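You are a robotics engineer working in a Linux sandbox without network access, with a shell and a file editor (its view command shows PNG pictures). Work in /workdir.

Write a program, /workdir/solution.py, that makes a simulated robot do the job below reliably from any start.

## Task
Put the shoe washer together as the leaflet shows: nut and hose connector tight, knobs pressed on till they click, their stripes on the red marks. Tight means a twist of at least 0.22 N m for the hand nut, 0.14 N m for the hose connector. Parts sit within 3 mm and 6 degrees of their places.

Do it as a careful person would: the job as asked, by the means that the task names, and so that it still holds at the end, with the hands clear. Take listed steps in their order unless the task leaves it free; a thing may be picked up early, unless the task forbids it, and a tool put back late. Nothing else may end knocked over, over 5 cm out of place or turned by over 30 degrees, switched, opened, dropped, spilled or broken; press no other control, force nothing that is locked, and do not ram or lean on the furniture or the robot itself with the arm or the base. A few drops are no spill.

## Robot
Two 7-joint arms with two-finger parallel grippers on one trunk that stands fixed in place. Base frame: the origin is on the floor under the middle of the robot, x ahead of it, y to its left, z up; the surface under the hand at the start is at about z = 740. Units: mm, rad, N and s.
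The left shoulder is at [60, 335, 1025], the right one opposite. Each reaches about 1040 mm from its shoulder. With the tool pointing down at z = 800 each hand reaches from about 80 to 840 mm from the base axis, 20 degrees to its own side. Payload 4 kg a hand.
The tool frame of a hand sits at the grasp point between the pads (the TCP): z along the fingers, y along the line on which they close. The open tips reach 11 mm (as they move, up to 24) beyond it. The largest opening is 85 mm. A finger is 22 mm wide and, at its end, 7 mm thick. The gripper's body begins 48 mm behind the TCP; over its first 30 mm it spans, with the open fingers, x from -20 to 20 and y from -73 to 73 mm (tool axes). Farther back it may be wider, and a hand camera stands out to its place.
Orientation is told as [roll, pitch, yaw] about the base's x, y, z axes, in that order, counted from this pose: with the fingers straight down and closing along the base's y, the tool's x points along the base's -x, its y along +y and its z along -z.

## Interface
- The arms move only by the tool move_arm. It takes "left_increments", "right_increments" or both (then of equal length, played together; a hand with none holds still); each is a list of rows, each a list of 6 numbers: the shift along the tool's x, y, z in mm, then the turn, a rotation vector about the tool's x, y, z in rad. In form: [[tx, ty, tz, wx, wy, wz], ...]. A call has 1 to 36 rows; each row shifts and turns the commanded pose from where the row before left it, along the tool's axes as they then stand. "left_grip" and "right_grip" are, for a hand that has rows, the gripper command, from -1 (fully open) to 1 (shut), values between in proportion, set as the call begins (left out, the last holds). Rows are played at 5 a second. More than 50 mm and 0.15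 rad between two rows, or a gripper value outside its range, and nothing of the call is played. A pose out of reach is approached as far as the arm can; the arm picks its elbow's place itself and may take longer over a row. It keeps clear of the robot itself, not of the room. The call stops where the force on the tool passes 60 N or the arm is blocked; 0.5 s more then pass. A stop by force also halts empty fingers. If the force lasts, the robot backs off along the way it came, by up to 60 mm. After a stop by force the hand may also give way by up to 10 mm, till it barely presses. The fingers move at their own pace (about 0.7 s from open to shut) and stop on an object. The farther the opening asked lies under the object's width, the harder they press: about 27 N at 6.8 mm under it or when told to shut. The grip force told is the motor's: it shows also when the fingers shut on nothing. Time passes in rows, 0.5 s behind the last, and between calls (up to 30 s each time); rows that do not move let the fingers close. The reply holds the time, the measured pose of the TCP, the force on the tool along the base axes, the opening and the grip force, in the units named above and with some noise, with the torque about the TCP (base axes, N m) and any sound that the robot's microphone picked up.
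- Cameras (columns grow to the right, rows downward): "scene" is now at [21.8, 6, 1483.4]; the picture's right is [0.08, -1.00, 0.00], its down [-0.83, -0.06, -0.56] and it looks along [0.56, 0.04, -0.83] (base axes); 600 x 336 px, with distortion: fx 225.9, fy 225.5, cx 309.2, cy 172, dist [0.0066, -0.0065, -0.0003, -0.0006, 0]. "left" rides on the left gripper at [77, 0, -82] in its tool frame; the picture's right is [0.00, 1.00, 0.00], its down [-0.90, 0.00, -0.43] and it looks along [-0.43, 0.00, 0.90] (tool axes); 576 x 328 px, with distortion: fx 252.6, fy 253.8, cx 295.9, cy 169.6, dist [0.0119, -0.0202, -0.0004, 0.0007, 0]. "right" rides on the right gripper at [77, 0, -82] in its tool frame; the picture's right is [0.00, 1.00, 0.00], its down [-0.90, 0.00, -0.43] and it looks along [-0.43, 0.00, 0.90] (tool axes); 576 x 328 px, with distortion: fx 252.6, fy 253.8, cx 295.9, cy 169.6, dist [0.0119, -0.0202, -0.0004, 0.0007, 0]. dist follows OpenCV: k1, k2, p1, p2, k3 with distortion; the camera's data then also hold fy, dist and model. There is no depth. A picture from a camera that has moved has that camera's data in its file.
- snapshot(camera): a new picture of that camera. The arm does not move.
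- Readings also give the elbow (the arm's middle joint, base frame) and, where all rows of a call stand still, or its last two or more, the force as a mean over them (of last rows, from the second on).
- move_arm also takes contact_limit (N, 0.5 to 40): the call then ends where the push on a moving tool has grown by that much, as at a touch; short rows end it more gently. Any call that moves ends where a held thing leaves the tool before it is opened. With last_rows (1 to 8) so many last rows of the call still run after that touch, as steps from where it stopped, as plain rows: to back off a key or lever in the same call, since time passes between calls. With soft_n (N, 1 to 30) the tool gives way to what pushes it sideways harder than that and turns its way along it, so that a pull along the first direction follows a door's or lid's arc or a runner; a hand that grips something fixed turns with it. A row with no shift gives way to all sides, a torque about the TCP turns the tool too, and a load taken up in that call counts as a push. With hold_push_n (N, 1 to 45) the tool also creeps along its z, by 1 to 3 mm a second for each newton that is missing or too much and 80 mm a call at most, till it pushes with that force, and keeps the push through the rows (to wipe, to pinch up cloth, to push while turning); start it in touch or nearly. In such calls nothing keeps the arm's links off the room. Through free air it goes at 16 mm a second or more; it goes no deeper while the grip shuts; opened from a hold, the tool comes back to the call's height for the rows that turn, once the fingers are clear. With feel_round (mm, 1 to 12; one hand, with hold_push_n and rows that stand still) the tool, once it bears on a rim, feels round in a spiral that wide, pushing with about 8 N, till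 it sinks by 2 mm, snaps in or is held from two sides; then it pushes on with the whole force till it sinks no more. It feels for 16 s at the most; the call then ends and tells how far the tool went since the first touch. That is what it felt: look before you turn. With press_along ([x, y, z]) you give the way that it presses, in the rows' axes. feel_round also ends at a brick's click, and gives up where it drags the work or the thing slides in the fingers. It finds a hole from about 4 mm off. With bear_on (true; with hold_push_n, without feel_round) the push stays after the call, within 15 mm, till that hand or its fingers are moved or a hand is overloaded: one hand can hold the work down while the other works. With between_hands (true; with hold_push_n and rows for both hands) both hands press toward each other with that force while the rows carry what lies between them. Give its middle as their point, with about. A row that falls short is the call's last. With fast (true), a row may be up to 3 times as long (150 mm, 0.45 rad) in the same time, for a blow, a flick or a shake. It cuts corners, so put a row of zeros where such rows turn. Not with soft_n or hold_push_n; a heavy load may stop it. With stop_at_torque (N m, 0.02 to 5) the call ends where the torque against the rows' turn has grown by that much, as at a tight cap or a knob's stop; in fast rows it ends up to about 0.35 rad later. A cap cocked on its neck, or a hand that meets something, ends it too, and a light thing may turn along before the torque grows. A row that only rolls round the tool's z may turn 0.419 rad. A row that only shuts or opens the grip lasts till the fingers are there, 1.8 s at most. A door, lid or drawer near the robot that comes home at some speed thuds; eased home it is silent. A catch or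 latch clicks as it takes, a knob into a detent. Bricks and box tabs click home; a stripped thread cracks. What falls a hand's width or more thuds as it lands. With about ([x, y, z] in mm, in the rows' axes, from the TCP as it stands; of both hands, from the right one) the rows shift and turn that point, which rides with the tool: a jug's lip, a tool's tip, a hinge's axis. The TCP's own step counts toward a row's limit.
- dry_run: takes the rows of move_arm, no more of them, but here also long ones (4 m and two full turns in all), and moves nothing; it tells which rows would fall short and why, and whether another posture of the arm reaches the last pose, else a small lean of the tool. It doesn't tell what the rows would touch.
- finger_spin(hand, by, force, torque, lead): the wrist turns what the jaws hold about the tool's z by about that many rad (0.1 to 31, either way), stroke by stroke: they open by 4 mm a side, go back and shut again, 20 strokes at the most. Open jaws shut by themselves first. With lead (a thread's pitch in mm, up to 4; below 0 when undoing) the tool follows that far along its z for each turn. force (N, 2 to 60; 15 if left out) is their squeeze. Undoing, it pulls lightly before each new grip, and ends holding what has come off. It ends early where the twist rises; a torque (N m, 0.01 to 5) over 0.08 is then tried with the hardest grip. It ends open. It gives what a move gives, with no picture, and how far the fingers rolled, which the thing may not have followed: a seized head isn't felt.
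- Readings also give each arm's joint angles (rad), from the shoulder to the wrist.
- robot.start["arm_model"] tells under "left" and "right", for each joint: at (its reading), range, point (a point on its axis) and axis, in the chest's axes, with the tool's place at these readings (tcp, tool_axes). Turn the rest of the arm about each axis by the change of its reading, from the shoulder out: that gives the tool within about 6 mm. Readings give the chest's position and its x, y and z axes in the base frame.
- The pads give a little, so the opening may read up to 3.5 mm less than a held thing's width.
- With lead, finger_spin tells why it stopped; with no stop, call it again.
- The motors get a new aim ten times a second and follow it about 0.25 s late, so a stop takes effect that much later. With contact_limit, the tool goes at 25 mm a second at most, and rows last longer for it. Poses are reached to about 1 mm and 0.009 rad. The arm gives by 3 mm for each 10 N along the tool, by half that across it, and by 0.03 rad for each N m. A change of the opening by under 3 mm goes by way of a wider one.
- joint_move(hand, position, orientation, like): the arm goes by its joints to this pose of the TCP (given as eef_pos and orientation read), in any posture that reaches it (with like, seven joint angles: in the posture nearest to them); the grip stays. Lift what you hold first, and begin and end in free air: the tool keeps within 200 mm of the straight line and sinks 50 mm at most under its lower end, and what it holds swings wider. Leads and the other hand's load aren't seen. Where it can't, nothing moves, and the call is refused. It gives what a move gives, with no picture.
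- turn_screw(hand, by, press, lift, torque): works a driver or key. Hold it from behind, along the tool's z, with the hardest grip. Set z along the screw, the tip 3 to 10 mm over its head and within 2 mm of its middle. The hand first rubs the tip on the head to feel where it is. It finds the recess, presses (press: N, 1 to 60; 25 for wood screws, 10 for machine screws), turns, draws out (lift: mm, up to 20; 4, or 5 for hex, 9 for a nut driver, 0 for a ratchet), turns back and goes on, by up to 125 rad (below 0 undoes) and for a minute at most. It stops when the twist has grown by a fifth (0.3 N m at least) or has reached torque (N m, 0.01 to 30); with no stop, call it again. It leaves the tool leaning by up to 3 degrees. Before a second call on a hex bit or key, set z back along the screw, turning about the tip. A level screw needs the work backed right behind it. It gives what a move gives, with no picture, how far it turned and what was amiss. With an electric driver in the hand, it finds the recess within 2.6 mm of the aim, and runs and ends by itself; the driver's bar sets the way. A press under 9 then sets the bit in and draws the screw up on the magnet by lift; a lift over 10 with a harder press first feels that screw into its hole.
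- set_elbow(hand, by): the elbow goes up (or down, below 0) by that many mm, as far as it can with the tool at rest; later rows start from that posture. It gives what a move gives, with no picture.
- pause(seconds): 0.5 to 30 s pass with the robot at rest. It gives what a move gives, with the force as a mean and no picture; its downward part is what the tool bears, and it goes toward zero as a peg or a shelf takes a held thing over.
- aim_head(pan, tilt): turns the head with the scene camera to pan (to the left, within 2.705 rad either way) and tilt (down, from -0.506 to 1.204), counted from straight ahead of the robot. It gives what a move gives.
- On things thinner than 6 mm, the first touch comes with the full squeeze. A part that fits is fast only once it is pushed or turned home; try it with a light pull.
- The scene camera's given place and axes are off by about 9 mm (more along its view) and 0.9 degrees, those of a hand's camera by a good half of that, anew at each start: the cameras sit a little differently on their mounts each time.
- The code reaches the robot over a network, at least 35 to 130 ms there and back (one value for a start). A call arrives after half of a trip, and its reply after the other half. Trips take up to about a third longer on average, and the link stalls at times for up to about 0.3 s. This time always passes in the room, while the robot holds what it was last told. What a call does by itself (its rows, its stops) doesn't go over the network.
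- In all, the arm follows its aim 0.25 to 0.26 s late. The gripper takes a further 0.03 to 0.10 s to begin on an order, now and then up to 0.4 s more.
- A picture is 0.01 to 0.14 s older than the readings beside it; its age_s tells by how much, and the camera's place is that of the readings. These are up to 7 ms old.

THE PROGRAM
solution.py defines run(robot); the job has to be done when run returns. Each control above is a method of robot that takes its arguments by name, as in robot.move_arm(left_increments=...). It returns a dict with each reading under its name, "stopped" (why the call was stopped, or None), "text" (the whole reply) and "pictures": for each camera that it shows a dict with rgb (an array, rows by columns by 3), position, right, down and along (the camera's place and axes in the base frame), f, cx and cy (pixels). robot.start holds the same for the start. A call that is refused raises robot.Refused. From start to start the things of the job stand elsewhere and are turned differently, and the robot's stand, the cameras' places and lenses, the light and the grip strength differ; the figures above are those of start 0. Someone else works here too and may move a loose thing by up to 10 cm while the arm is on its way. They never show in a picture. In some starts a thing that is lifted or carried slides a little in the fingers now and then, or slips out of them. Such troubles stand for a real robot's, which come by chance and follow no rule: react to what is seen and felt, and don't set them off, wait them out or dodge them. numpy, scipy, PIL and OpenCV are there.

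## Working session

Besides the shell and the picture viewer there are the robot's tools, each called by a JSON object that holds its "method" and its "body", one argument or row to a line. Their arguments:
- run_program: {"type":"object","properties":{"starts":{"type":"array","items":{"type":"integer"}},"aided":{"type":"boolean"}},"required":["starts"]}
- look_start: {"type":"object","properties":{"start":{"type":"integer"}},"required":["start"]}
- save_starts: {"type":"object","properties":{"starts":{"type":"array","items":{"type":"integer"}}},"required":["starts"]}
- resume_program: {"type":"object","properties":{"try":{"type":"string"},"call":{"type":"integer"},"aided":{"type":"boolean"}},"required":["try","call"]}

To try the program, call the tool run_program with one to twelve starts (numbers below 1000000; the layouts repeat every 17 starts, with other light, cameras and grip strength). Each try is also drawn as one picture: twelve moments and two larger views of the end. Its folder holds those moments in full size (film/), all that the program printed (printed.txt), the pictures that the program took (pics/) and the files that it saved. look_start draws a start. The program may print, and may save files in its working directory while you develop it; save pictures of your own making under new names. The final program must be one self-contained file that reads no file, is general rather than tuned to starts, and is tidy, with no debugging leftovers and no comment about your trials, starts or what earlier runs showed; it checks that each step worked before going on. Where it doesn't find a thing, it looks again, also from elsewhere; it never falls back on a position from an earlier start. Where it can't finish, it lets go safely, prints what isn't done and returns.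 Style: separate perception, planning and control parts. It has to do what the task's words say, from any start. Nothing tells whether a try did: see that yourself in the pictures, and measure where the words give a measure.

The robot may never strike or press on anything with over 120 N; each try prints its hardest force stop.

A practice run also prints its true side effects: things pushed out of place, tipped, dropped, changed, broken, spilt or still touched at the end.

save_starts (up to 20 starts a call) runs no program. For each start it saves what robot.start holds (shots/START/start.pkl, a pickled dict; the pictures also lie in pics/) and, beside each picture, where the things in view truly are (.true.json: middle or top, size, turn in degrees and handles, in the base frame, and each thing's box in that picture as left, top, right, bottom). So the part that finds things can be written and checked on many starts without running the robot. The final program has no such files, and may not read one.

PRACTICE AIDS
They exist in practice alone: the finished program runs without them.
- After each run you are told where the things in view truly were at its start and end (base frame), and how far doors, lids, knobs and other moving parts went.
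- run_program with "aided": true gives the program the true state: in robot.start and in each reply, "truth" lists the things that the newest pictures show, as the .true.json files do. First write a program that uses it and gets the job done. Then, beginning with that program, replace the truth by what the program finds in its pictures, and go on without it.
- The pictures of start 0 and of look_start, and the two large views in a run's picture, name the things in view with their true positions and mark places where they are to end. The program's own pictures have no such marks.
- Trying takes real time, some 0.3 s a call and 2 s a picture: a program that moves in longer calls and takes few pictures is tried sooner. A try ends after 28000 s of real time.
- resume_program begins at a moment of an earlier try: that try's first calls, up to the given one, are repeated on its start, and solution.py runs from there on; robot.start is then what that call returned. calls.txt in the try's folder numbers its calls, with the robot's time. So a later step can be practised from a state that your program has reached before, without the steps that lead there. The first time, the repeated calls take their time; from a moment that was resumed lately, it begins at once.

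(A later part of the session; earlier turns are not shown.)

```bash
cd /workdir; ls; wc -l src/*.py; cat src/00_head.py src/10_geometry.py src/20_shapes.py
```

```text
__pycache__
build.py
dev
pics
runs
shots
solution.py
src
src_014
src_016
start0
truth_all.txt
v
    19 src/00_head.py
   259 src/10_geometry.py
   226 src/20_shapes.py
   244 src/30_vision.py
   438 src/40_finding.py
   128 src/45_scene.py
   212 src/50_paths.py
   247 src/60_grasps.py
   126 src/70_hand.py
   262 src/75_fitting.py
   423 src/80_job.py
  2584 total
"""Puts the shoe washer together as its leaflet shows.

The file has five parts: geometry, the shapes of the things, perception, planning and control.
Lengths are in mm, angles in rad, and a pose is a 4 x 4 matrix in the base frame.
"""
import itertools
from contextlib import contextmanager, suppress
from dataclasses import dataclass, field
from functools import cached_property, lru_cache, partial

import cv2
import numpy as np
from scipy import ndimage
from scipy.optimize import linear_sum_assignment
from scipy.spatial.transform import Rotation

SIDES = ("left", "right")
UP = np.array([0.0, 0.0, 1.0])
deg = np.radians
# ======================================================================================
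# Geometry
# ======================================================================================

def frame(position=(0, 0, 0), rotation=None):
    pose = np.eye(4)
    pose[:3, 3] = position
    if rotation is not None:
        pose[:3, :3] = rotation
    return pose


def shift(x=0.0, y=0.0, z=0.0):
    return frame((x, y, z))


def turn(x=0.0, y=0.0, z=0.0):
    """The pose that turns by the rotation vector (x, y, z)."""
    return frame(rotation=cv2.Rodrigues(np.array([x, y, z], float))[0])


def nudge(step):
    """The pose of a shift and a rotation vector, given as six numbers."""
    return shift(*step[:3]) @ turn(*step[3:6])


def inverse(pose):
    return frame(-pose[:3, :3].T @ pose[:3, 3], pose[:3, :3].T)


def apply(pose, points):
    return np.asarray(points, float) @ pose[:3, :3].T + pose[:3, 3]


def step_between(start, end):
    """Shift and rotation vector from one pose to another, in the axes of the first."""
    delta = inverse(start) @ end
    return np.r_[delta[:3, 3], Rotation.from_matrix(delta[:3, :3]).as_rotvec()]


def gap(first, second):
    """Distance and angle between two poses."""
    step = step_between(first, second)
    return norm(step[:3]), norm(step[3:])


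def blend(start, end, share):
    return start @ nudge(step_between(start, end) * share)


def raised(pose, height):
    return shift(z=height) @ pose


def turned(poses, angle):
    """Poses turned about the upright, each where it is."""
    result = turn(z=angle) @ poses
    result[..., :3, 3] = poses[..., :3, 3]
    return result


def norm(vectors):
    return np.sqrt(dot(vectors, vectors))


def unit(vectors):
    return vectors / np.maximum(norm(vectors), 1e-9)[..., None]


def dot(first, second):
    return np.einsum("...i,...i->...", first, second)


def wrap(angle, period=2 * np.pi):
    return (angle + period / 2) % period - period / 2


def heading(pose):
    return np.arctan2(pose[1, 0], pose[0, 0])


def lean(pose):
    """Angle between a pose's z axis and straight up."""
    return np.arccos(np.clip(pose[2, 2], -1, 1))


def swing(source, target):
    """The least rotation, as a pose, that takes one direction to another."""
    axis = np.cross(source, target)
    return turn(*unit(axis) * np.arctan2(norm(axis), dot(source, target)))


def ramp(values, low, high):
    """0 at `low`, 1 at `high`, and a straight line between."""
    return np.clip((values - low) / (high - low), 0, 1)


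def rounded_outline(half_x, half_y, corner):
    count = int(np.ceil(2.2 * np.sqrt(corner))) + 1
    points = []
    for quarter, signs in enumerate(((1, 1), (-1, 1), (-1, -1), (1, -1))):
        angles = (quarter + np.linspace(0, 1, count)) * np.pi / 2
        middle = np.multiply(signs, (half_x - corner, half_y - corner))
        points += list(middle + corner * np.c_[np.cos(angles), np.sin(angles)])
    points = np.array(points)
    return points[norm(points - np.roll(points, 1, 0)) > 1e-6]


class Prism:
    """A convex outline, drawn out along z from `low` to `high`."""

    def __init__(self, outline, low, high):
        self.outline, self.low, self.high = outline, low, high
        self.sides = np.roll(outline, -1, 0) - outline
        self.outward = unit(np.c_[self.sides[:, 1], -self.sides[:, 0], np.zeros(len(outline))])
        self.normals = np.vstack([self.outward, UP, -UP])
        self.offsets = np.r_[dot(self.outward[:, :2], outline), high, -low]
        self.corners = np.vstack([np.c_[outline, np.full(len(outline), z)] for z in (low, high)])

    def crossing(self, origin, rays):
        """Where rays enter and leave, and the faces they do it through."""
        slope = rays @ self.normals.T
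        reach = (self.offsets - self.normals @ origin) / np.where(abs(slope) < 1e-9, 1e-9, slope)
        entering = np.where(slope <= -1e-9, reach, -np.inf)
        leaving = np.where(slope > -1e-9, reach, np.inf)
        return entering.max(1), leaving.min(1), entering.argmax(1), leaving.argmin(1)

    def rim(self, height, spacing):
        """Points round the outline at a height, and the outline's direction at each."""
        ends = np.cumsum(norm(self.sides))
        count = max(8, int(ends[-1] / spacing))
        along = (np.arange(count) + 0.5) * ends[-1] / count
        side = np.searchsorted(ends, along)
        direction = unit(self.sides[side])
        points = self.outline[side] + self.sides[side] - direction * (ends[side] - along)[:, None]
        return np.c_[points, np.full(count, height)], np.c_[direction, np.zeros(count)]

    def uprights(self, eye, spacing):
        """Points on the upright edges that show from `eye`: sharp corners and the contour."""
        facing = self.offsets[:-2] < self.outward @ eye
        sharp = dot(self.outward, np.roll(self.outward, 1, 0)) < 0.75
        shown = (facing != np.roll(facing, 1)) | (sharp & facing)
        count = max(1, int((self.high - self.low) / spacing))
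        heights = self.low + (np.arange(count) + 0.5) * (self.high - self.low) / count
        points = np.c_[np.repeat(self.outline[shown], count, 0), np.tile(heights, shown.sum())]
        return points, np.tile(UP, (len(points), 1))


class Solid:
    """An upright block with rounded corners, or a regular prism, maybe with a hole from above.

    `hole` is (half x, half y, corner radius, depth).  `edges` names the edges that are crisp
    enough to measure by: t(op), b(ottom), u(pright) and h(ole).
    """

    def __init__(self, colour, half, z, at=(0, 0), corner=0.0, hole=None, spin=0.0, sides=None,
                 edges="tbuh"):
        self.colour, self.half, self.z, self.corner, self.edges = colour, half, z, corner, edges
        self.place = turn(z=spin) @ shift(*at)
        self.hole = hole
        if sides:
            angles = np.arange(sides) * 2 * np.pi / sides
            outline = half[0] * np.c_[np.cos(angles), np.sin(angles)]
        else:
            outline = rounded_outline(*half, corner)
        self.outer = Prism(self._placed(outline), *z)
        self.inner = hole and Prism(self._placed(rounded_outline(*hole[:3])), z[1] - hole[3], z[1] + 1)
        self.middle = apply(self.place, (0, 0, np.mean(z)))
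        self.radius = norm(self.outer.corners - self.middle).max()

    def _placed(self, outline):
        return outline @ self.place[:2, :2].T + self.place[:2, 3]

    def hit(self, origin, rays):
        """Distance along each ray to this solid (inf for a miss) and the normal there."""
        enter, leave, face, _ = self.outer.crossing(origin, rays)
        normals = self.outer.normals[face]
        if self.inner:
            hole_enter, hole_leave, _, hole_face = self.inner.crossing(origin, rays)
            through = (hole_enter <= enter) & (enter < hole_leave)
            enter = np.where(through, hole_leave, enter)
            normals = np.where(through[:, None], -self.inner.normals[hole_face], normals)
        return np.where((enter < leave - 1e-6) & (enter > 0), enter, np.inf), normals

    def distance(self, points):
        """Signed distance of points from this solid."""
        local = abs((points[..., :2] - self.place[:2, 3]) @ self.place[:2, :2])

        def across(half_x, half_y, corner):
            x, y = local[..., 0] - half_x + corner, local[..., 1] - half_y + corner
            return np.hypot(np.maximum(x, 0), np.maximum(y, 0)) + np.minimum(np.maximum(x, y), 0) - corner

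        flat = across(*self.half, self.corner)
        if self.hole:
            floor = self.z[1] - self.hole[3]
            flat = np.maximum(flat, np.minimum(-across(*self.hole[:3]), points[..., 2] - floor))
        tall = abs(points[..., 2] - np.mean(self.z)) - np.ptp(self.z) / 2
        return np.hypot(np.maximum(flat, 0), np.maximum(tall, 0)) + np.minimum(np.maximum(flat, tall), 0)

    def edge_points(self, eye, spacing):
        found = [(np.zeros((0, 3)), np.zeros((0, 3)))]
        if "t" in self.edges:
            found.append(self.outer.rim(self.z[1], spacing))
        if "b" in self.edges:
            found.append(self.outer.rim(self.z[0], spacing))
        if "u" in self.edges:
            found.append(self.outer.uprights(eye, spacing))
        if "h" in self.edges and self.inner:
            found.append(self.inner.rim(self.z[1], spacing))
        return np.vstack([points for points, _ in found]), np.vstack([along for _, along in found])


def cylinder(colour, radius, z, **more):
    return Solid(colour, (radius, radius), z, corner=radius, **more)


def block(colour, x, y, z, **more):
    return Solid(colour, (np.ptp(x) / 2, np.ptp(y) / 2), z, at=(np.mean(x), np.mean(y)), **more)


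@lru_cache
def corners_of(solids):
    return np.vstack([solid.outer.corners for solid in solids])


@dataclass(eq=False)
class Body:
    """Solids that stand somewhere together."""
    solids: tuple
    pose: np.ndarray

    def cast(self, origin, rays):
        """Distance to the first solid that each ray meets, its index (-1: none) and its normal."""
        origin, rays = apply(inverse(self.pose), origin), rays @ self.pose[:3, :3]
        depth, index, normals = np.full(len(rays), np.inf), np.full(len(rays), -1), np.zeros_like(rays)
        for number, solid in enumerate(self.solids):
            offset = solid.middle - origin
            near = np.flatnonzero(offset @ offset - (rays @ offset) ** 2 < solid.radius ** 2)
            if len(near):
                reach, normal = solid.hit(origin, rays[near])
                first = reach < depth[near]
                depth[near[first]], index[near[first]], normals[near[first]] = reach[first], number, normal[first]
        return depth, index, normals @ self.pose[:3, :3].T

    def distance(self, points):
        local = apply(inverse(self.pose), points)
        return np.min([solid.distance(local) for solid in self.solids], axis=0)

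    def corners(self):
        return apply(self.pose, corners_of(self.solids))

    @property
    def bounds(self):
        corners = self.corners()
        return corners.min(0), corners.max(0)


def first_hit(bodies, origin, rays):
    return np.min([np.full(len(rays), np.inf)] + [body.cast(origin, rays)[0] for body in bodies], axis=0)
# ======================================================================================
# The shapes of the things
# ======================================================================================

# The washer's frame lies on the table under the spindle, with x toward the console.
TUB_INSIDE, TUB_OUTSIDE, TUB_FLOOR, TUB_TOP = 151.7, 156.0, 60.0, 234.0
SPINDLE_SEAT, SPINDLE_TOP, STUD_TOP = 64.0, 209.0, 231.0
RAIL_FOOT, RAIL_LIPS, RAIL_TOP = 84.0, 214.7, 220.5
SLOT_FRONT, SLOT_BACK, SLOT_HALF = 140.0, 146.1, 20.6
CONSOLE_TOP, CONSOLE_SEAT, FITTINGS_TOP = 234.0, 235.0, 246.0
SHAFTS, HOLDER, INLET = ((190.0, 100.0), (190.0, 36.0)), (190.0, -33.0), (190.0, -100.0)
RAILS = tuple((number * np.pi / 4, "green" if number % 4 == 2 else "pale") for number in range(8))


def rail_solids(angle, colour):
    def piece(x, y, top):
        return block(colour, x, y, (TUB_FLOOR, top), spin=angle, edges="t")

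    return [piece((SLOT_BACK, TUB_INSIDE), (-24, 24), RAIL_TOP),
            piece((SLOT_FRONT, SLOT_BACK), (SLOT_HALF, 24), RAIL_TOP),
            piece((SLOT_FRONT, SLOT_BACK), (-24, -SLOT_HALF), RAIL_TOP),
            piece((137, SLOT_FRONT), (13.6, 24), RAIL_LIPS),
            piece((137, SLOT_FRONT), (-24, -13.6), RAIL_LIPS),
            piece((120.2, SLOT_BACK), (-23.8, 23.8), RAIL_FOOT)]


WASHER_CORE = (
    cylinder("casing", TUB_OUTSIDE, (0, TUB_TOP), edges="h", hole=(TUB_INSIDE,) * 3 + (TUB_TOP - TUB_FLOOR + 1,)),
    cylinder("casing", 159, (0, 40), edges=""),
    cylinder("pale", TUB_INSIDE, (TUB_FLOOR - 1, TUB_FLOOR), edges=""),
    block("casing", (158, 222), (-130, 130), (0, CONSOLE_TOP - 3), corner=6, edges=""),
    block("white", (158, 222), (-130, 130), (CONSOLE_TOP - 3, CONSOLE_TOP), corner=6, edges=""),
    cylinder("steel", 22, (TUB_FLOOR, SPINDLE_SEAT), edges="t"),
    Solid("steel", (7.5, 7.5), (SPINDLE_SEAT, SPINDLE_TOP), corner=2.5, edges=""),
    cylinder("steel", 4, (SPINDLE_TOP, STUD_TOP), edges=""),
    *(cylinder("steel", 3, (CONSOLE_TOP, FITTINGS_TOP - 2), at=at, edges="") for at in SHAFTS),
    Solid("pale", (21.5, 21.5), (CONSOLE_TOP, FITTINGS_TOP - 0.3), at=HOLDER, corner=8, hole=(19.3, 19.3, 5, 13),
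          edges="th"),
    cylinder("brass", 5.1, (CONSOLE_TOP, FITTINGS_TOP - 0.8), at=INLET, edges="tu"))
WASHER = (
    *WASHER_CORE,
    *(block("red", (x + 17.5, x + 25), (y - 1.2, y + 1.2), (CONSOLE_TOP, CONSOLE_TOP + 0.2), edges="t")
      for x, y in SHAFTS),
    *(solid for rail in RAILS for solid in rail_solids(*rail)))
WASHER_HULL = (
    *WASHER_CORE,
    *(block(colour, (front, TUB_INSIDE), (-24, 24), (TUB_FLOOR, top), spin=angle)
      for angle, colour in RAILS for front, top in ((137, RAIL_TOP), (120, RAIL_FOOT))))

# The furniture.  The table's frame lies on its top, the leaflet's under the lower edge of its sheet.
TABLE_HEIGHT = 740.0
TABLE = (block("table", (-350, 350), (-600, 600), (-30, 0), edges="t"),)
WALL = (block("wall", (345, 445), (-1500, 1500), (0, 1500)),)
RACK = (block("wood", (-151, 151), (-35, 35), (0, 8), edges="t"),
        block("wood", (-146, 146), (-29, 29), (8, 39), edges=""))
RACK_ON_TABLE = (*RACK, block("table", (-185, 185), (-50, 50), (-1, 0)))
SHEET = (block("print", (0, 300), (-210, 210), (-3, 0), edges="t"),)
SHEET_ON_STAND = shift(z=4.7) @ turn(y=-deg(60))
STAND = (block("print", (0, 197), (-210, 210), (0, 5)), block("print", (100, 190), (-170, 170), (5, 165)))


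@dataclass(frozen=True, eq=False)
class Kind:
    """A sort of part, in a frame at the middle of its underside as it is fitted."""
    name: str
    solids: tuple
    patch: float            # radius of the patch of its first solid's colour that it is sought by
    widths: tuple           # where it is gripped: a diameter, or the widths of a block along y and x
    tip_floor: float        # the finger tips stay above this height
    symmetry: int           # how often it is the same in a full turn; 0 for a round part
    facets: int             # the headings, in a full turn, in which the pads lie flat on it
    grip_at: tuple = (0.0, 0.0)

    @property
    def colour(self):
        return self.solids[0].colour

    @property
    def height(self):
        return max(solid.z[1] for solid in self.solids)

    @property
    def is_long(self):
        return self.height > 100

    @cached_property
    def spheres(self):
        """Middles and radii of balls that stand for the part while it is carried."""
        if self.is_long:
            back = max(solid.outer.outline[:, 1].max() for solid in self.solids)
            return np.array([(x, y, z, 7) for z in np.linspace(7, 140, 8)
                             for x, y in ((-14, back - 6), (14, back - 6), (0, 9 - back))])
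        widest = max(self.solids, key=lambda solid: solid.half[0])
        return np.c_[widest.outer.rim(7, 12)[0] * ((1 - 6 / widest.half[0],) * 2 + (1,)),
                     np.full(len(widest.outer.rim(7, 12)[0]), 7)]


def hub(colour, radius):
    return cylinder(colour, radius, (0, 30), hole=(8.5, 8.5, 0, 30), edges="th")


def ring(colour):
    return Kind(f"{colour} brush ring", (hub(colour, 20.1), cylinder(colour, 43, (2, 15), edges="")),
                43, (40,), 18, 4, 12)


DISC = Kind("wash disc", (hub("grey", 22.1), cylinder("grey", 72, (0, 3.2), edges="t"),
                          *(block("grey", (22, 69), (-1.6, 1.6), (3.2, 10.5), spin=number * np.pi / 2, edges="t")
                            for number in range(4))), 72, (44,), 13.5, 4, 12)
RINGS = {colour: ring(colour) for colour in ("black", "orange", "yellow")}
SPACER = Kind("spacer", (cylinder("white", 17, (0, 15.5), hole=(11, 11, 11, 16)),), 17, (34.7,), 3, 0, 24)
NUT = Kind("hand nut", (Solid("red", (21, 21), (0, 18), sides=8), Solid("red", (15, 15), (18, 23), sides=8, edges="")),
           21, (42,), 3.5, 8, 8)
BRUSH = Kind("wall brush", (block("blue", (-11, 11), (0.6, 15.7), (145, 170), corner=1.5),
                            block("blue", (-20, 20), (12, 16), (0, 145)),
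                            block("blue", (-11, 11), (4, 12), (0, 145)),
                            block("blue", (-11, 11), (-6, 4), (0, 3), edges=""),
                            block("bristle", (-10, 10), (-16, 4), (9, 142), edges="")),
             11, (16, 23), 152.5, 1, 4, (0, 8.1))
FILTER = Kind("lint filter", (block("green", (-11, 11), (-4.4, 10.8), (145, 170), corner=1.5),
                              block("green", (-20, 20), (7, 11), (0, 145)),
                              block("green", (-11, 11), (-10.5, 7), (0, 145)),
                              block("mesh", (-9, 9), (-11, -10.5), (6, 139), edges="")),
              11, (16, 23), 152.5, 1, 4, (0, 3.2))
KNOB = Kind("knob", (cylinder("blue", 15.3, (0, 16.6)), block("white", (4.5, 14.5), (-1.25, 1.25), (16.6, 17.6), edges="t")),
            15, (32,), 3, 1, 8)
CUP = Kind("soap cup", (Solid("pink", (18, 18), (0, 35.5), corner=5, hole=(15, 15, 3, 33)),), 19, (36, 36), 17, 4, 4)
CONNECTOR = Kind("hose connector", (cylinder("brass", 14, (0, 13)), cylinder("brass", 7, (13, 33.4), edges="tu"),
                                    cylinder("bore", 4.3, (33.4, 33.5), edges="t")), 14, (28.5,), 2.5, 0, 24)


class Part(Body):
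    def __init__(self, kind, pose):
        super().__init__(kind.solids, pose)
        self.kind, self.views = kind, []    # the close views that its pose comes from

    @property
    def middle(self):
        return apply(self.pose, (0, 0, self.kind.height / 2))


SPINS = 24      # headings that are tried for a round part


@dataclass(frozen=True, eq=False)
class Seat:
    """Where a part belongs on the washer, and how it gets there."""
    kind: Kind
    pose: np.ndarray
    way: str        # slide, screw, rail, click, set, or rest for a place on the table
    mouth: float    # height at which the part's underside first meets the washer
    twist: float = 0.0      # of a thread: the twist to tighten it with, in N m
    lead: float = 0.0       # of a thread: its pitch
    travel: float = 0.0     # of a thread: how far above the seat it takes hold

    @property
    def entry(self):
        """How far above its seat the part is when it first meets the washer."""
        return self.mouth - self.pose[2, 3]

    @property
    def goals(self):
        """The part's poses at the seat, in all the headings that will do."""
        count = {"screw": SPINS, "rest": 1}.get(self.way, self.kind.symmetry or SPINS)
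        return np.array([turned(self.pose, 2 * np.pi * number / count) for number in range(count)])


def rail_seats(kind, colour):
    plate = kind.solids[1].middle[1]
    across = shift((SLOT_FRONT + SLOT_BACK) / 2 - plate, 0, RAIL_FOOT) @ turn(z=-np.pi / 2)
    return [Seat(kind, turn(z=angle) @ across, "rail", TUB_TOP) for angle, rail in RAILS if rail == colour]


def leaflet_steps():
    """The leaflet's steps in their order; the seats of one step may be filled in any order."""
    steps, height = [], SPINDLE_SEAT
    for kind in (DISC, RINGS["black"], SPACER, RINGS["orange"], SPACER, RINGS["yellow"]):
        steps.append([Seat(kind, shift(z=height), "slide", STUD_TOP)])
        height += np.ceil(kind.height)
    return [*steps,
            [Seat(NUT, shift(z=height), "screw", STUD_TOP, twist=0.36, lead=1.25, travel=7.5)],
            rail_seats(BRUSH, "pale"),
            rail_seats(FILTER, "green"),
            [Seat(KNOB, shift(*at, CONSOLE_SEAT), "click", FITTINGS_TOP) for at in SHAFTS],
            [Seat(CUP, shift(*HOLDER, CONSOLE_SEAT), "set", FITTINGS_TOP)],
            [Seat(CONNECTOR, shift(*INLET, CONSOLE_SEAT), "screw", FITTINGS_TOP, twist=0.26, lead=1.5, travel=5.0)]]


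# The hand, in the tool's frame.
FULL_OPENING, PAD_HALF = 85.0, 11.0


def finger_base(opening):
    """y and z of the joint that carries a finger; the fingers reach farther as they close."""
    y = opening / 2 + 7.5
    return y, np.sqrt(57.15 ** 2 - (y - 12.7) ** 2) - 80


def finger_tip(opening):
    return finger_base(opening)[1] + 47.5


@lru_cache
def hand_spheres(opening):
    """Middles and radii of balls that fill the hand and the wrist."""
    (y, z), tip, half = finger_base(opening), finger_tip(opening), opening / 2
    finger = [(x, half + 3.5, tip - 3.5, 3.5) for x in (-7.5, 0, 7.5)]
    finger += [(x, half + 6.5, tip - back, 6.5) for x in (-4.5, 4.5) for back in (11, 21, 31, 41)]
    finger += [(x, *np.add((y, z), share * np.subtract((12.7, -80), (y, z))), 8) for x in (-12, 12) for share in (0, 0.3)]
    finger += [(0, *np.add((y + 10, z - 2), share * np.subtract((57, -76), (y + 10, z - 2))), 14)
               for share in (0, 0.33, 0.67, 1)]
    body = [(x, y, -56, 9) for x in (-12, 12) for y in (-34, -17, 0, 17, 34)] + [(0, y, -82, 24) for y in (-28, 0, 28)]
    body += [(0, 0, -back, 42) for back in (120, 150, 180)] + [(0, 0, -back, 52) for back in (220, 265, 310)]
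    body += [(-43, 0, -92, 17), (-43, 0, -110, 17), (80, 0, -98, 24), (55, 0, -113, 15)]
    body += [(58, y, -153, 28) for y in (-25, 0, 25)]
    return np.vstack([finger, np.multiply(finger, (1, -1, 1, 1)), body])


@lru_cache
def finger_solids(opening):
    """Blocks that cover the fingers as the hand's own camera sees them."""
    (y, z), tip, half = finger_base(opening), finger_tip(opening), opening / 2
    pieces = ((12, (half - 0.5, half + 14), (z, tip + 1)), (15, (half + 2, y + 26), (z - 20, z + 12)),
              (21, (y / 2 - 2, 75), (-82, z + 2)))
    return tuple(block("finger", (-depth, depth), np.multiply(sign, across), along)
                 for sign in (-1, 1) for depth, across, along in pieces)
```

```bash
cd /workdir; cat src/50_paths.py src/60_grasps.py
```

```text
# ======================================================================================
# Planning: reach, room and paths
# ======================================================================================

CRUISE = 195.0          # across the table the hand and its load keep this far above it
ROOMY = 30.0            # more room than this is not told apart


def eased(distance, angle, pace=30.0):
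    """Shares of a move, one for each row, that start and end gently."""
    count = int(np.ceil(max(distance / pace, angle / 0.09))) + 1
    even = np.arange(1, count + 1) / count
    return even * even * (3 - 2 * even)


def line(start, end, pace=30.0):
    """Poses along the straight way, without the start."""
    return np.array([blend(start, end, share) for share in eased(*gap(start, end), pace)])


def downward(spin=0.0, tilt=0.0):
    """The tool pointing down, tilted toward its camera's side and then turned about the upright."""
    return turn(z=spin) @ turn(y=np.pi + tilt)


class Arm:
    """An arm's reach, worked out for the posture with the elbow up."""

    def __init__(self, side, start):
        model = start["arm_model"][side]
        points = np.array(model["point"])
        self.side, self.sign = side, 1 if side == "left" else -1
        self.shoulder = start["chest position"] + points[1] @ np.array(start["chest axes"])
        self.upper, self.fore = norm(points[3] - points[1]), norm(points[5] - points[3])
        self.hand = norm(model["tcp"] - points[5])
        self.rest = shift(*self.shoulder + (320, 270 * self.sign, 95)) @ downward(np.pi, 0.2)

    def joints(self, positions, directions):
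        """Wrist, elbow and the wrist's hinge for places and directions of the tool."""
        wrist = positions - self.hand * directions
        span, toward = norm(wrist - self.shoulder)[..., None], unit(wrist - self.shoulder)
        along = (self.upper ** 2 - self.fore ** 2 + span ** 2) / (2 * span)
        out = np.sqrt(np.maximum(self.upper ** 2 - along ** 2, 0))
        elbow = self.shoulder + along * toward + out * unit(UP - toward * toward[..., 2:])
        return wrist, elbow, unit(np.cross(wrist - elbow, directions))

    def bearing(self, pose):
        """The heading from the shoulder to the wrist."""
        x, y, _ = pose[:3, 3] - self.hand * pose[:3, 2] - self.shoulder
        return np.arctan2(y, x)

    def posture(self, pose):
        """Rough joint angles, with the elbow up and ahead, for a tool that points down on that bearing."""
        return [-self.sign * self.bearing(pose), 0.2, 0.0, 1.1, 0.0, 1.75, 0.0]

    def perches(self, pose):
        """Poses near the shoulder, and about on the bearing of a pose, in which the arm can change its posture."""
        bearing = self.sign * np.clip(self.sign * self.bearing(pose), -0.9, 1.2)
        return [shift(*self.shoulder) @ turn(z=bearing + aside) @ shift(radius) @ downward(np.pi)
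                for aside in (0, 0.5, -0.5) for radius in (400, 350)]

    def lean_out(self, poses):
        """How far the upper arm leans toward the hand; where it stands upright the arm may wind itself up."""
        wrist, elbow, _ = self.joints(poses[..., :3, 3], poses[..., :3, 2])
        return dot(elbow - self.shoulder, unit((wrist - self.shoulder) * (1, 1, 0))) / self.upper

    def roll(self, poses):
        """The last joint's angle."""
        hinge = self.joints(poses[..., :3, 3], poses[..., :3, 2])[2]
        return np.arctan2(-dot(hinge, poses[..., :3, 0]), -dot(hinge, poses[..., :3, 1]))

    def strain(self, poses):
        """0 for poses well within reach, rising to 1 at its bounds."""
        wrist, elbow, _ = self.joints(poses[..., :3, 3], poses[..., :3, 2])
        span = norm(wrist - self.shoulder)
        bend = np.arccos(np.clip(dot(unit(wrist - elbow), poses[..., :3, 2]), -1, 1))
        stretch = self.upper + self.fore - 14
        return np.max([np.zeros_like(span), 1 + (span - stretch) / 45, 1 + (275 - span) / 45,
                       1 + (bend - 1.95) / 0.15, 1 + (0.3 - bend) / 0.2, 1 + (abs(self.roll(poses)) - 2.8) / 0.4,
                       1 + (150 - norm((wrist - self.shoulder)[..., :2])) / 60], axis=0)

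    def arc(self, start, end, pace=30.0):
        """Poses along a straight way on which the last joint turns evenly, so never past its ends."""
        rolls = self.roll(start), self.roll(end)
        angle = abs(rolls[1] - rolls[0]) + norm(end[:3, 2] - start[:3, 2])
        while True:
            shares = np.r_[0, eased(gap(start, end)[0], angle, pace)][:, None]
            positions = start[:3, 3] + shares * (end[:3, 3] - start[:3, 3])
            z = unit(start[:3, 2] + shares * (end[:3, 2] - start[:3, 2]))
            hinge, roll = self.joints(positions, z)[2], rolls[0] + shares * (rolls[1] - rolls[0])
            y = -np.cos(roll) * hinge - np.sin(roll) * np.cross(z, hinge)
            poses = np.tile(np.eye(4), (len(shares), 1, 1))
            poses[:, :3] = np.stack([np.cross(y, z), y, z, positions], -1)
            turns = np.arccos(np.clip((np.sum(poses[1:, :3, :3] * poses[:-1, :3, :3], (1, 2)) - 1) / 2, -1, 1))
            if turns.max() < 0.14 or angle > 15:
                return poses[1:]
            angle = max(angle, 0.09 * len(turns)) * 1.25


class Room:
    """What a hand has to keep clear of, and the ways that it has."""

    def __init__(self, arm, bodies, opening, load=None):
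        self.arm, self.bodies = arm, bodies
        self.spheres = hand_spheres(round(opening))
        if load is not None:
            self.spheres = np.vstack([self.spheres, np.c_[apply(load.pose, load.kind.spheres[:, :3]),
                                                          load.kind.spheres[:, 3]]])

    def _balls(self, poses):
        wrist, elbow, _ = self.arm.joints(poses[:, :3, 3], poses[:, :3, 2])
        forearm = wrist[:, None] + np.linspace(0.2, 1, 5)[:, None] * (elbow - wrist)[:, None]
        middles = np.einsum("nij,kj->nki", poses[:, :3, :3], self.spheres[:, :3]) + poses[:, None, :3, 3]
        return np.concatenate([middles, forearm], 1), np.r_[self.spheres[:, 3], 55, 60, 65, 70, 75]

    def heights(self, poses):
        """How far the lowest point of the hand and its load is above the table."""
        middles, radii = self._balls(np.reshape(poses, (-1, 4, 4)))
        return (middles[..., 2] - radii).min(1) - TABLE_HEIGHT

    def clearance(self, poses):
        """The room round the hand at each pose; the table is known so well that a third will do."""
        poses = np.asarray(poses)
        middles, radii = self._balls(poses.reshape(-1, 4, 4))
        radii = np.broadcast_to(radii, middles.shape[:2])
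        room = np.minimum(3 * (middles[..., 2] - radii - TABLE_HEIGHT), ROOMY)
        for body in self.bodies:
            low, high = body.bounds
            near = np.all(abs(middles - (low + high) / 2) < (high - low) / 2 + radii[..., None] + ROOMY, axis=-1)
            if near.any():
                room[near] = np.minimum(room[near], body.distance(middles[near]) - radii[near])
        return room.min(1).reshape(poses.shape[:-2])

    def allows(self, poses, room, strain=1.0):
        return self.arm.strain(poses).max() <= strain and bool(np.all(self.clearance(poses) >= room))

    def _climbs(self, pose, height):
        """Ways from a pose up to a height: straight, slanting toward the shoulder, or along the tool."""
        rise = height - self.heights(pose)[0]
        strain = max(1.0, self.arm.strain(pose) + 0.1)
        room = min(self.clearance(pose) - 1.5, 12)
        inward = unit((self.arm.shoulder - pose[:3, 3]) * (1, 1, 0))
        if rise <= 0:
            yield pose, np.zeros((0, 4, 4))
            return
        backward = -pose[:3, 2] * (1, 1, 0) / max(-pose[2, 2], 0.5)
        slants = [0 * inward, 0.35 * inward, backward, 0.8 * inward, -0.4 * inward]
        slants += [0.5 * apply(turn(z=angle), inward) for angle in (1.0, -1.0, 2.0, -2.0)]
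        for slant, tilt in sorted(itertools.product(slants, (0, 0.3, 0.55)), key=lambda way: norm(way[0]) + 1.5 * way[1]):
            top = frame(pose[:3, 3] + rise * (UP + slant), (turn(*np.cross(UP, inward) * tilt) @ pose)[:3, :3])
            top = raised(top, height - self.heights(top)[0])
            if self.arm.strain(top) <= 1:
                way = line(pose, top, 22)
                if self.allows(way, np.minimum(room + norm(way[:, :3, 3] - pose[:3, 3]) / 25, 12), strain):
                    yield top, way

    def routes(self, start, end):
        """Ways from one pose to another, the plainest first; each is a table of poses."""
        strain = max(1.0, self.arm.strain(start) + 0.1, self.arm.strain(end) + 0.1)
        lowest = min(self.heights([start, end]))
        if lowest >= CRUISE or norm((end - start)[:2, 3]) < 90:
            way = self.arm.arc(start, end)
            room = min(self.clearance([start, end]).min() - 1.5, 15)
            if self.allows(way, room, strain) and self.heights(way).min() > min(lowest, CRUISE) - 12:
                yield way
        for height in (CRUISE, TUB_TOP + 16, TUB_TOP + 45, TUB_TOP + 80, TUB_TOP + 120):
            ups = list(itertools.islice(self._climbs(start, height), 3))
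            downs = list(itertools.islice(self._climbs(end, height), 3)) if ups else []
            for (first, up), (last, down) in itertools.product(ups, downs):
                room = min(self.clearance([first, last]).min() - 1.5, 18)
                for across in self._crossings(first, last):
                    if self.allows(across, room, strain) and self.heights(across).min() > CRUISE - 25:
                        yield np.concatenate([up, across, down[-2::-1], end[None]])
                        break

    def _crossings(self, first, last):
        direct = self.arm.arc(first, last)
        yield direct
        middle = direct[len(direct) // 2]
        outward = unit((middle[:3, 3] - self.arm.shoulder) * (1, 1, 0))
        for out, up in ((0, 40), (-100, 20), (100, 20), (-180, 60)):
            via = shift(*out * outward + up * UP) @ middle
            yield np.concatenate([self.arm.arc(first, via), self.arm.arc(via, last)])


def viewpoints(room, target, distance, current, wish=UP, roll=None, earlier=(), floor=0.0):
    """Tool poses from which the camera sees a point, the best first.

    `wish` is the direction to look from, `roll` the last joint's angle to prefer, and `earlier` are
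    places that it has been seen from and that the new one is to differ from.  The hand stays
    `floor` above the table.
    """
    directions = [UP] + [apply(turn(z=spin) @ turn(y=tilt), UP) for tilt in (0.25, 0.5, 0.8)
                         for spin in np.arange(12) * np.pi / 6]
    poses, costs = [], []
    for direction, reach in itertools.product(directions, (distance, distance * 1.35)):
        if first_hit(room.bodies, target + direction * reach, -direction[None])[0] < reach - 25:
            continue
        likeness = sum(ramp(norm(direction - unit(place - target)), 0.6, 0.1) for place in earlier)
        for spin in np.arange(12) * np.pi / 6:
            camera = shift(*target + direction * reach) @ swing(UP, direction) @ downward(spin)
            poses.append(camera @ inverse(CAMERA_ON_TOOL))
            costs.append(2 * norm(direction - wish) + 2 * likeness + 2 * (reach / distance - 1))
    if not poses:
        return []
    poses, arm = np.array(poses), room.arm
    strain, rolls = arm.strain(poses), arm.roll(poses)
    costs += 0.5 * strain + 0.5 * (1 + poses[:, 2, 2]) + norm(poses[:, :3, 3] - current[:3, 3]) / 600
    costs += ramp(arm.lean_out(poses), 0.2, -0.1)
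    costs += 0.12 * abs(rolls - arm.roll(current)) if roll is None else 0.6 * abs(rolls - roll)
    poses = poses[np.argsort(costs)][strain[np.argsort(costs)] < 0.9]
    return poses[(room.clearance(poses) >= 20) & (room.heights(poses) >= floor)] if len(poses) else []
# ======================================================================================
# Planning: grasps and placings
# ======================================================================================

HOVER = 90.0            # the hand takes its last look from this far above a grasp
ABOVE_MOUTH = 16.0      # a part is brought this far above where it goes in
RELEASE = 9.0           # the fingers open by this much to let go
MOST_DROP = 65.0        # the farthest that a part may slide down the spindle by itself
PARKED_HAND = (block("finger", (-130, 130), (-130, 130), (-30, 500)),)


def hold(pads, spin, tilt, width, bite, cost=0.0):
    """A grip with a point between the pads, `bite` short of their tips: the tool's pose, the width and a cost."""
    return shift(*pads) @ downward(spin, tilt) @ shift(z=bite - finger_tip(width)), width, cost


def end_holds(kind):
    """Grips from above on a part's hub, body or tab, which leave it free to be put in."""
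    bite = 8.0 if kind.is_long else 6.0
    tilts = deg([14, 27, 37, 46, 55, *((66,) if kind.is_long else ())])
    for number, tilt in itertools.product(range(kind.facets), (0, *tilts, *-tilts)):
        spin, width = 2 * np.pi * number / kind.facets, kind.widths[number % len(kind.widths)]
        pads = np.array([*kind.grip_at, kind.tip_floor + bite * np.cos(tilt) + PAD_HALF * abs(np.sin(tilt))])
        # A tab that lies on the table can't be gripped as deep as its middle.
        for short in (0, 3, 6, 8.5) if kind.is_long and abs(tilt) > 0.75 else (0,):
            yield hold(pads + apply(turn(z=spin), (short * np.sign(tilt), 0, 0)), spin, tilt, width, bite, short / 12)


def side_holds(kind):
    """Grips across a long part, to lay it elsewhere: from its two edges, its back and its front."""
    back = kind.solids[1].outer.outline[:, 1].max()
    sides = ((2 * back, 3), (40, 12 - back), (2 * back, 3), (22, back - 6))     # width, and how deep the tips go
    for (number, (width, depth)), tilt, height in itertools.product(enumerate(sides), deg([72, 90, 108]), (55, 85, 115)):
        pads = apply(turn(z=number * np.pi / 2), (8 * np.sin(tilt) + PAD_HALF * abs(np.cos(tilt)) - depth, 0, height))
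        yield hold(pads, number * np.pi / 2, tilt, width, 8, abs(height - 85) / 100)
        yield hold(pads, number * np.pi / 2 + np.pi, -tilt, width, 8, abs(height - 85) / 100)


@lru_cache
def holds_on(kind):
    """All grips on a part, as tables of the tool's poses in its frame, of widths and of costs."""
    return [np.array(column) for column in zip(*end_holds(kind), *(side_holds(kind) if kind.is_long else ()))]


def lifted(tools, lifts):
    """Tool poses raised by each of the lifts, as steeply as what is between the fingers lets them."""
    closing = tools[..., :3, 1]
    poses = np.repeat(tools[..., None, :, :], len(lifts), axis=-3)
    poses[..., :3, 3] += unit(UP - closing * closing[..., 2:])[..., None, :] * np.array(lifts, float)[:, None]
    return poses


def slant(tools):
    """Angle between the fingers and straight down."""
    return np.arccos(np.clip(-tools[..., 2, 2], -1, 1))


def pick_costs(arm, bodies, tools, width):
    """The cost of gripping at each tool pose (inf where it can't be done), and the opening to come with."""
    costs, openings = np.full(len(tools), np.inf), np.zeros(len(tools))
    ways = lifted(tools, (0, 12, 25, 42, 64, HOVER))
    strain = arm.strain(ways).max(1)
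    able = np.flatnonzero((strain < 0.9) & (slant(tools) < deg(60)))
    able = able[Room(arm, [], width).heights(tools[able]) > 1] if len(able) else able
    for spare, penalty in ((22, 0.0), (11, 0.35)) if len(able) else ():
        room = Room(arm, bodies, width + spare).clearance(ways[able]).min(1)
        cost = np.where(room > 1.5, penalty + ramp(room, 20, 0) + 1.5 * ramp(room, 5, 1.5), np.inf)
        better = cost < costs[able]
        costs[able[better]], openings[able[better]] = cost[better], width + spare
    return costs + strain + 1.2 * slant(tools) + 2 * abs(tools[:, 2, 1]), openings


def place_costs(arm, bodies, seat, tools, width):
    """The cost of bringing a part home with each tool pose, and how far above it the hand must let go."""
    costs, drops = np.full(len(tools), np.inf), np.zeros(len(tools))
    top = max(seat.entry + ABOVE_MOUTH, 50)
    lifts = np.linspace(top, 0, int(top / (9 if seat.way == "slide" else 25)) + 2)
    ways = lifted(tools, lifts)
    if seat.way == "screw":     # the hand needs room for its strokes
        ways = np.concatenate([ways, turned(tools[:, None], -0.45), turned(tools[:, None], 0.45)], axis=1)
    strain = arm.strain(ways).max(1)
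    able = np.flatnonzero((strain < 0.9) & (slant(tools) < deg(60 if seat.way == "rest" else 52)))
    if len(able):
        room = np.minimum.accumulate(Room(arm, bodies, width + RELEASE).clearance(ways[able]), axis=1)
        if seat.way == "slide":
            last = np.maximum(np.sum(room > 4, axis=1) - 1, 0)
            room, drops[able] = room[np.arange(len(able)), last], lifts[last]
        else:
            room = room[:, -1]
        fits = (room > 1) & (drops[able] <= min(MOST_DROP, max(SPINDLE_TOP - 20 - seat.pose[2, 3], 0)))
        tightness = 2 * ramp(room, ROOMY, 1) if seat.way == "rest" else 0.5 * ramp(room, 12, 1)
        costs[able] = np.where(fits, tightness + drops[able] / 70, np.inf)
    return costs + strain + 1.2 * slant(tools), drops


def tabulate(costs_of, tools, widths):
    """Applies a cost function to a table of tool poses, once for each pose that differs and a width at a time."""
    widths, results = np.broadcast_to(widths, tools.shape[:-2]), np.zeros((2, *tools.shape[:-2]))
    for width in np.unique(widths):
        chosen = tools[widths == width]
        _, firsts, copies = np.unique(chosen.round(2).reshape(-1, 16) + 0.0, return_index=True, return_inverse=True, axis=0)
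        results[:, widths == width] = np.array(costs_of(chosen[firsts], width))[:, copies.ravel()]
    return results


def lies_long(part):
    return part.kind.is_long and lean(part.pose) > 0.2


@dataclass
class Plan:
    """How an arm is to pick a part up so that it can put it in a seat."""
    cost: float
    arm: Arm
    part: Part
    seat: Seat
    tool: np.ndarray
    width: float
    opening: float
    twist: float    # the closing fingers turn the part by this much

    @property
    def hover(self):
        return lifted(self.tool, [HOVER])[0]


@dataclass
class Placing:
    """How the part in a hand is to go into a seat."""
    cost: float
    seat: Seat
    goal: np.ndarray    # the part's pose in the washer's frame
    drop: float


class Planner:
    """Chooses among arms, grasps and seats for the scene as it is known now."""

    def __init__(self, scene, arms):
        self.scene, self.arms = scene, arms
        self.refused = []   # plans that the arms turned out not to reach

    def obstacles(self, arm, *without):
        parked = [Body(PARKED_HAND, frame(other.rest[:3, 3])) for other in self.arms if other is not arm]
        return [*self.scene.bodies(*without), *parked]

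    def is_refused(self, arm, tools):
        """Which tool poses are like those of plans that an arm didn't reach."""
        unlike = [norm((tools - plan.tool)[..., :3, 3]) / 40 + norm(norm((tools - plan.tool)[..., :3, :3])) / 0.55
                  for plan in self.refused if plan.arm is arm]
        return np.any(np.less(unlike, 1), axis=0)

    def plans(self, parts, seats, arms=None, near=None, twists=(0.0,)):
        """All workable plans, the cheapest first; `near` is a tool pose to stay close to."""
        found = []
        for arm, part, twist in itertools.product(arms or self.arms, parts, twists):
            holds, widths, costs = holds_on(part.kind)
            bodies, tools = self.obstacles(arm, part), turned(part.pose, twist) @ holds
            picks, openings = tabulate(partial(pick_costs, arm, bodies), tools, widths * (1 + 0.7 * abs(twist)))
            costs = costs + picks + 0.8 * ramp(-arm.sign * part.middle[1], 0, 300)
            if near is not None:
                costs += 0.6 * norm(norm(tools[:, :3, :3] - near[:3, :3])) + norm((tools - near)[:, :3, 3]) / 60
            able = np.flatnonzero(np.isfinite(costs) & ~self.is_refused(arm, tools))
            for seat in seats if len(able) else ():
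                homes = self.scene.washer @ seat.goals @ holds[able, None]
                places = tabulate(partial(place_costs, arm, bodies, seat), homes, widths[able, None])[0].min(1)
                found += [Plan(costs[at] + place, arm, part, seat, tools[at], widths[at], openings[at], twist)
                          for at, place in zip(able, places) if np.isfinite(place)]
        return sorted(found, key=lambda plan: plan.cost)

    def direct_plans(self, seats):
        """Plans for the next part of a step, shared out so that awkward parts get the easy seats."""
        parts = self.scene.parts(seats[0].kind)
        plans = self.plans(parts, seats)
        costs = np.full((len(parts), len(seats)), 30.0)
        for plan in plans[::-1]:
            costs[parts.index(plan.part), seats.index(plan.seat)] = plan.cost
        pairs = {(parts[row], seats[column]) for row, column in zip(*linear_sum_assignment(costs))}
        return sorted(plans, key=lambda plan: (plan.part, plan.seat) not in pairs)

    def twisting_plans(self, seats):
        """Plans in which a part with flat sides is turned by the fingers that close on it."""
        parts = [part for part in self.scene.parts(seats[0].kind) if len(part.kind.widths) > 1 and self.scene.stands_free(part)]
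        return self.plans(parts, seats, twists=(-0.35, 0.35))

    def relay_plans(self, seats):
        """Plans to put a part elsewhere on the table, for when no grasp takes it from where it is to a seat."""
        parts = self.scene.parts(seats[0].kind)
        standing = self._relays(parts, False, lambda part: self.plans([part], seats))
        if standing and standing[0].cost < 4:
            return standing
        return [*self._relays([part for part in parts if lies_long(part)], True, self._ways_to_stand), *standing]

    def _ways_to_stand(self, part):
        return self.plans([part], self._rests(part.kind, np.eye(4), [np.r_[part.middle[:2], TABLE_HEIGHT]]))

    def _relays(self, parts, lying, plans_from):
        """Plans to stand or lay one of the parts where there are plans to go on with, the cheapest in all first."""
        found = sorted((plan for part, arm in itertools.product(parts, self.arms)
                        for plan in self.plans([part], self.resting_places(arm, part, lying), [arm])), key=lambda plan: plan.cost)
        onward = {}
        for plan in found:
            if plan.seat not in onward and len(onward) < 40 and np.isfinite(list(onward.values())).sum() < 12:
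                with self.scene.without(plan.part):
                    plans = plans_from(Part(plan.part.kind, self.scene.washer @ plan.seat.pose))
                onward[plan.seat] = plans[0].cost if plans else np.inf
        return sorted((plan for plan in found if onward.get(plan.seat, np.inf) < np.inf), key=lambda plan: plan.cost + onward[plan.seat])

    def placings(self, arm, load, width, seats, near):
        """The ways to put a held part in one of the seats, the cheapest first."""
        found = []
        for seat in seats:
            tools = self.scene.washer @ seat.goals @ inverse(load.pose)
            costs, drops = place_costs(arm, self.obstacles(arm), seat, tools, width)
            costs += 0.1 * abs(arm.roll(tools) - arm.roll(near))
            found += [Placing(cost, seat, goal, drop) for cost, goal, drop in zip(costs, seat.goals, drops) if np.isfinite(cost)]
        return sorted(found, key=lambda placing: placing.cost)

    def resting_places(self, arm, part, lying=False):
        """Free places on the table, as seats, where an arm may stand or lay a part; the handiest first."""
        attitude = np.eye(4)
        if lying:
            along = part.pose[:3, 2]
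            attitude = swing(along, unit(along * (1, 1, 0) + 1e-3 * part.pose[:3, 1])) @ frame(rotation=part.pose[:3, :3]) @ shift(z=-part.kind.height / 2)
            attitude = raised(attitude, -Part(part.kind, attitude).bounds[0][2])
        spots = apply(self.scene.table.pose, list(itertools.product(range(-255, 200, 30), range(-495, 496, 30), [0])))
        column = spots[:, None] + np.array([15, 60, 120, 180])[:, None] * UP
        room = np.min([body.distance(column) for body in self.scene.bodies(part)], axis=(0, 2)) - part.kind.patch
        handy = arm.shoulder[:2] + (470, -30 * arm.sign)
        costs = norm(spots[:, :2] - handy) / 250 + 2 * ramp(room, 130 if lying else 90, 25) + np.where(room < 25, np.inf, 0)
        chosen = []
        for spot in spots[np.argsort(costs)[:np.isfinite(costs).sum()]]:
            if len(chosen) < 6 and all(norm(spot - other) > 75 for other in chosen):
                chosen.append(spot)
        with self.scene.without(part):
            return self._rests(part.kind, attitude, chosen)

    def _rests(self, kind, attitude, spots):
        """Seats at spots on the table for a part in an attitude, in each of the headings that leave room round it."""
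        seats, bodies = [], self.scene.bodies()
        for spot, angle in itertools.product(spots, np.arange(8) * np.pi / 4):
            pose = frame(spot) @ turn(z=angle) @ attitude
            balls = apply(pose, kind.spheres[:, :3])
            if all(body.distance(balls).min() > 25 for body in bodies):
                pose = inverse(self.scene.washer) @ pose
                seats.append(Seat(kind, pose, "rest", pose[2, 3] + 40))
        return seats
```

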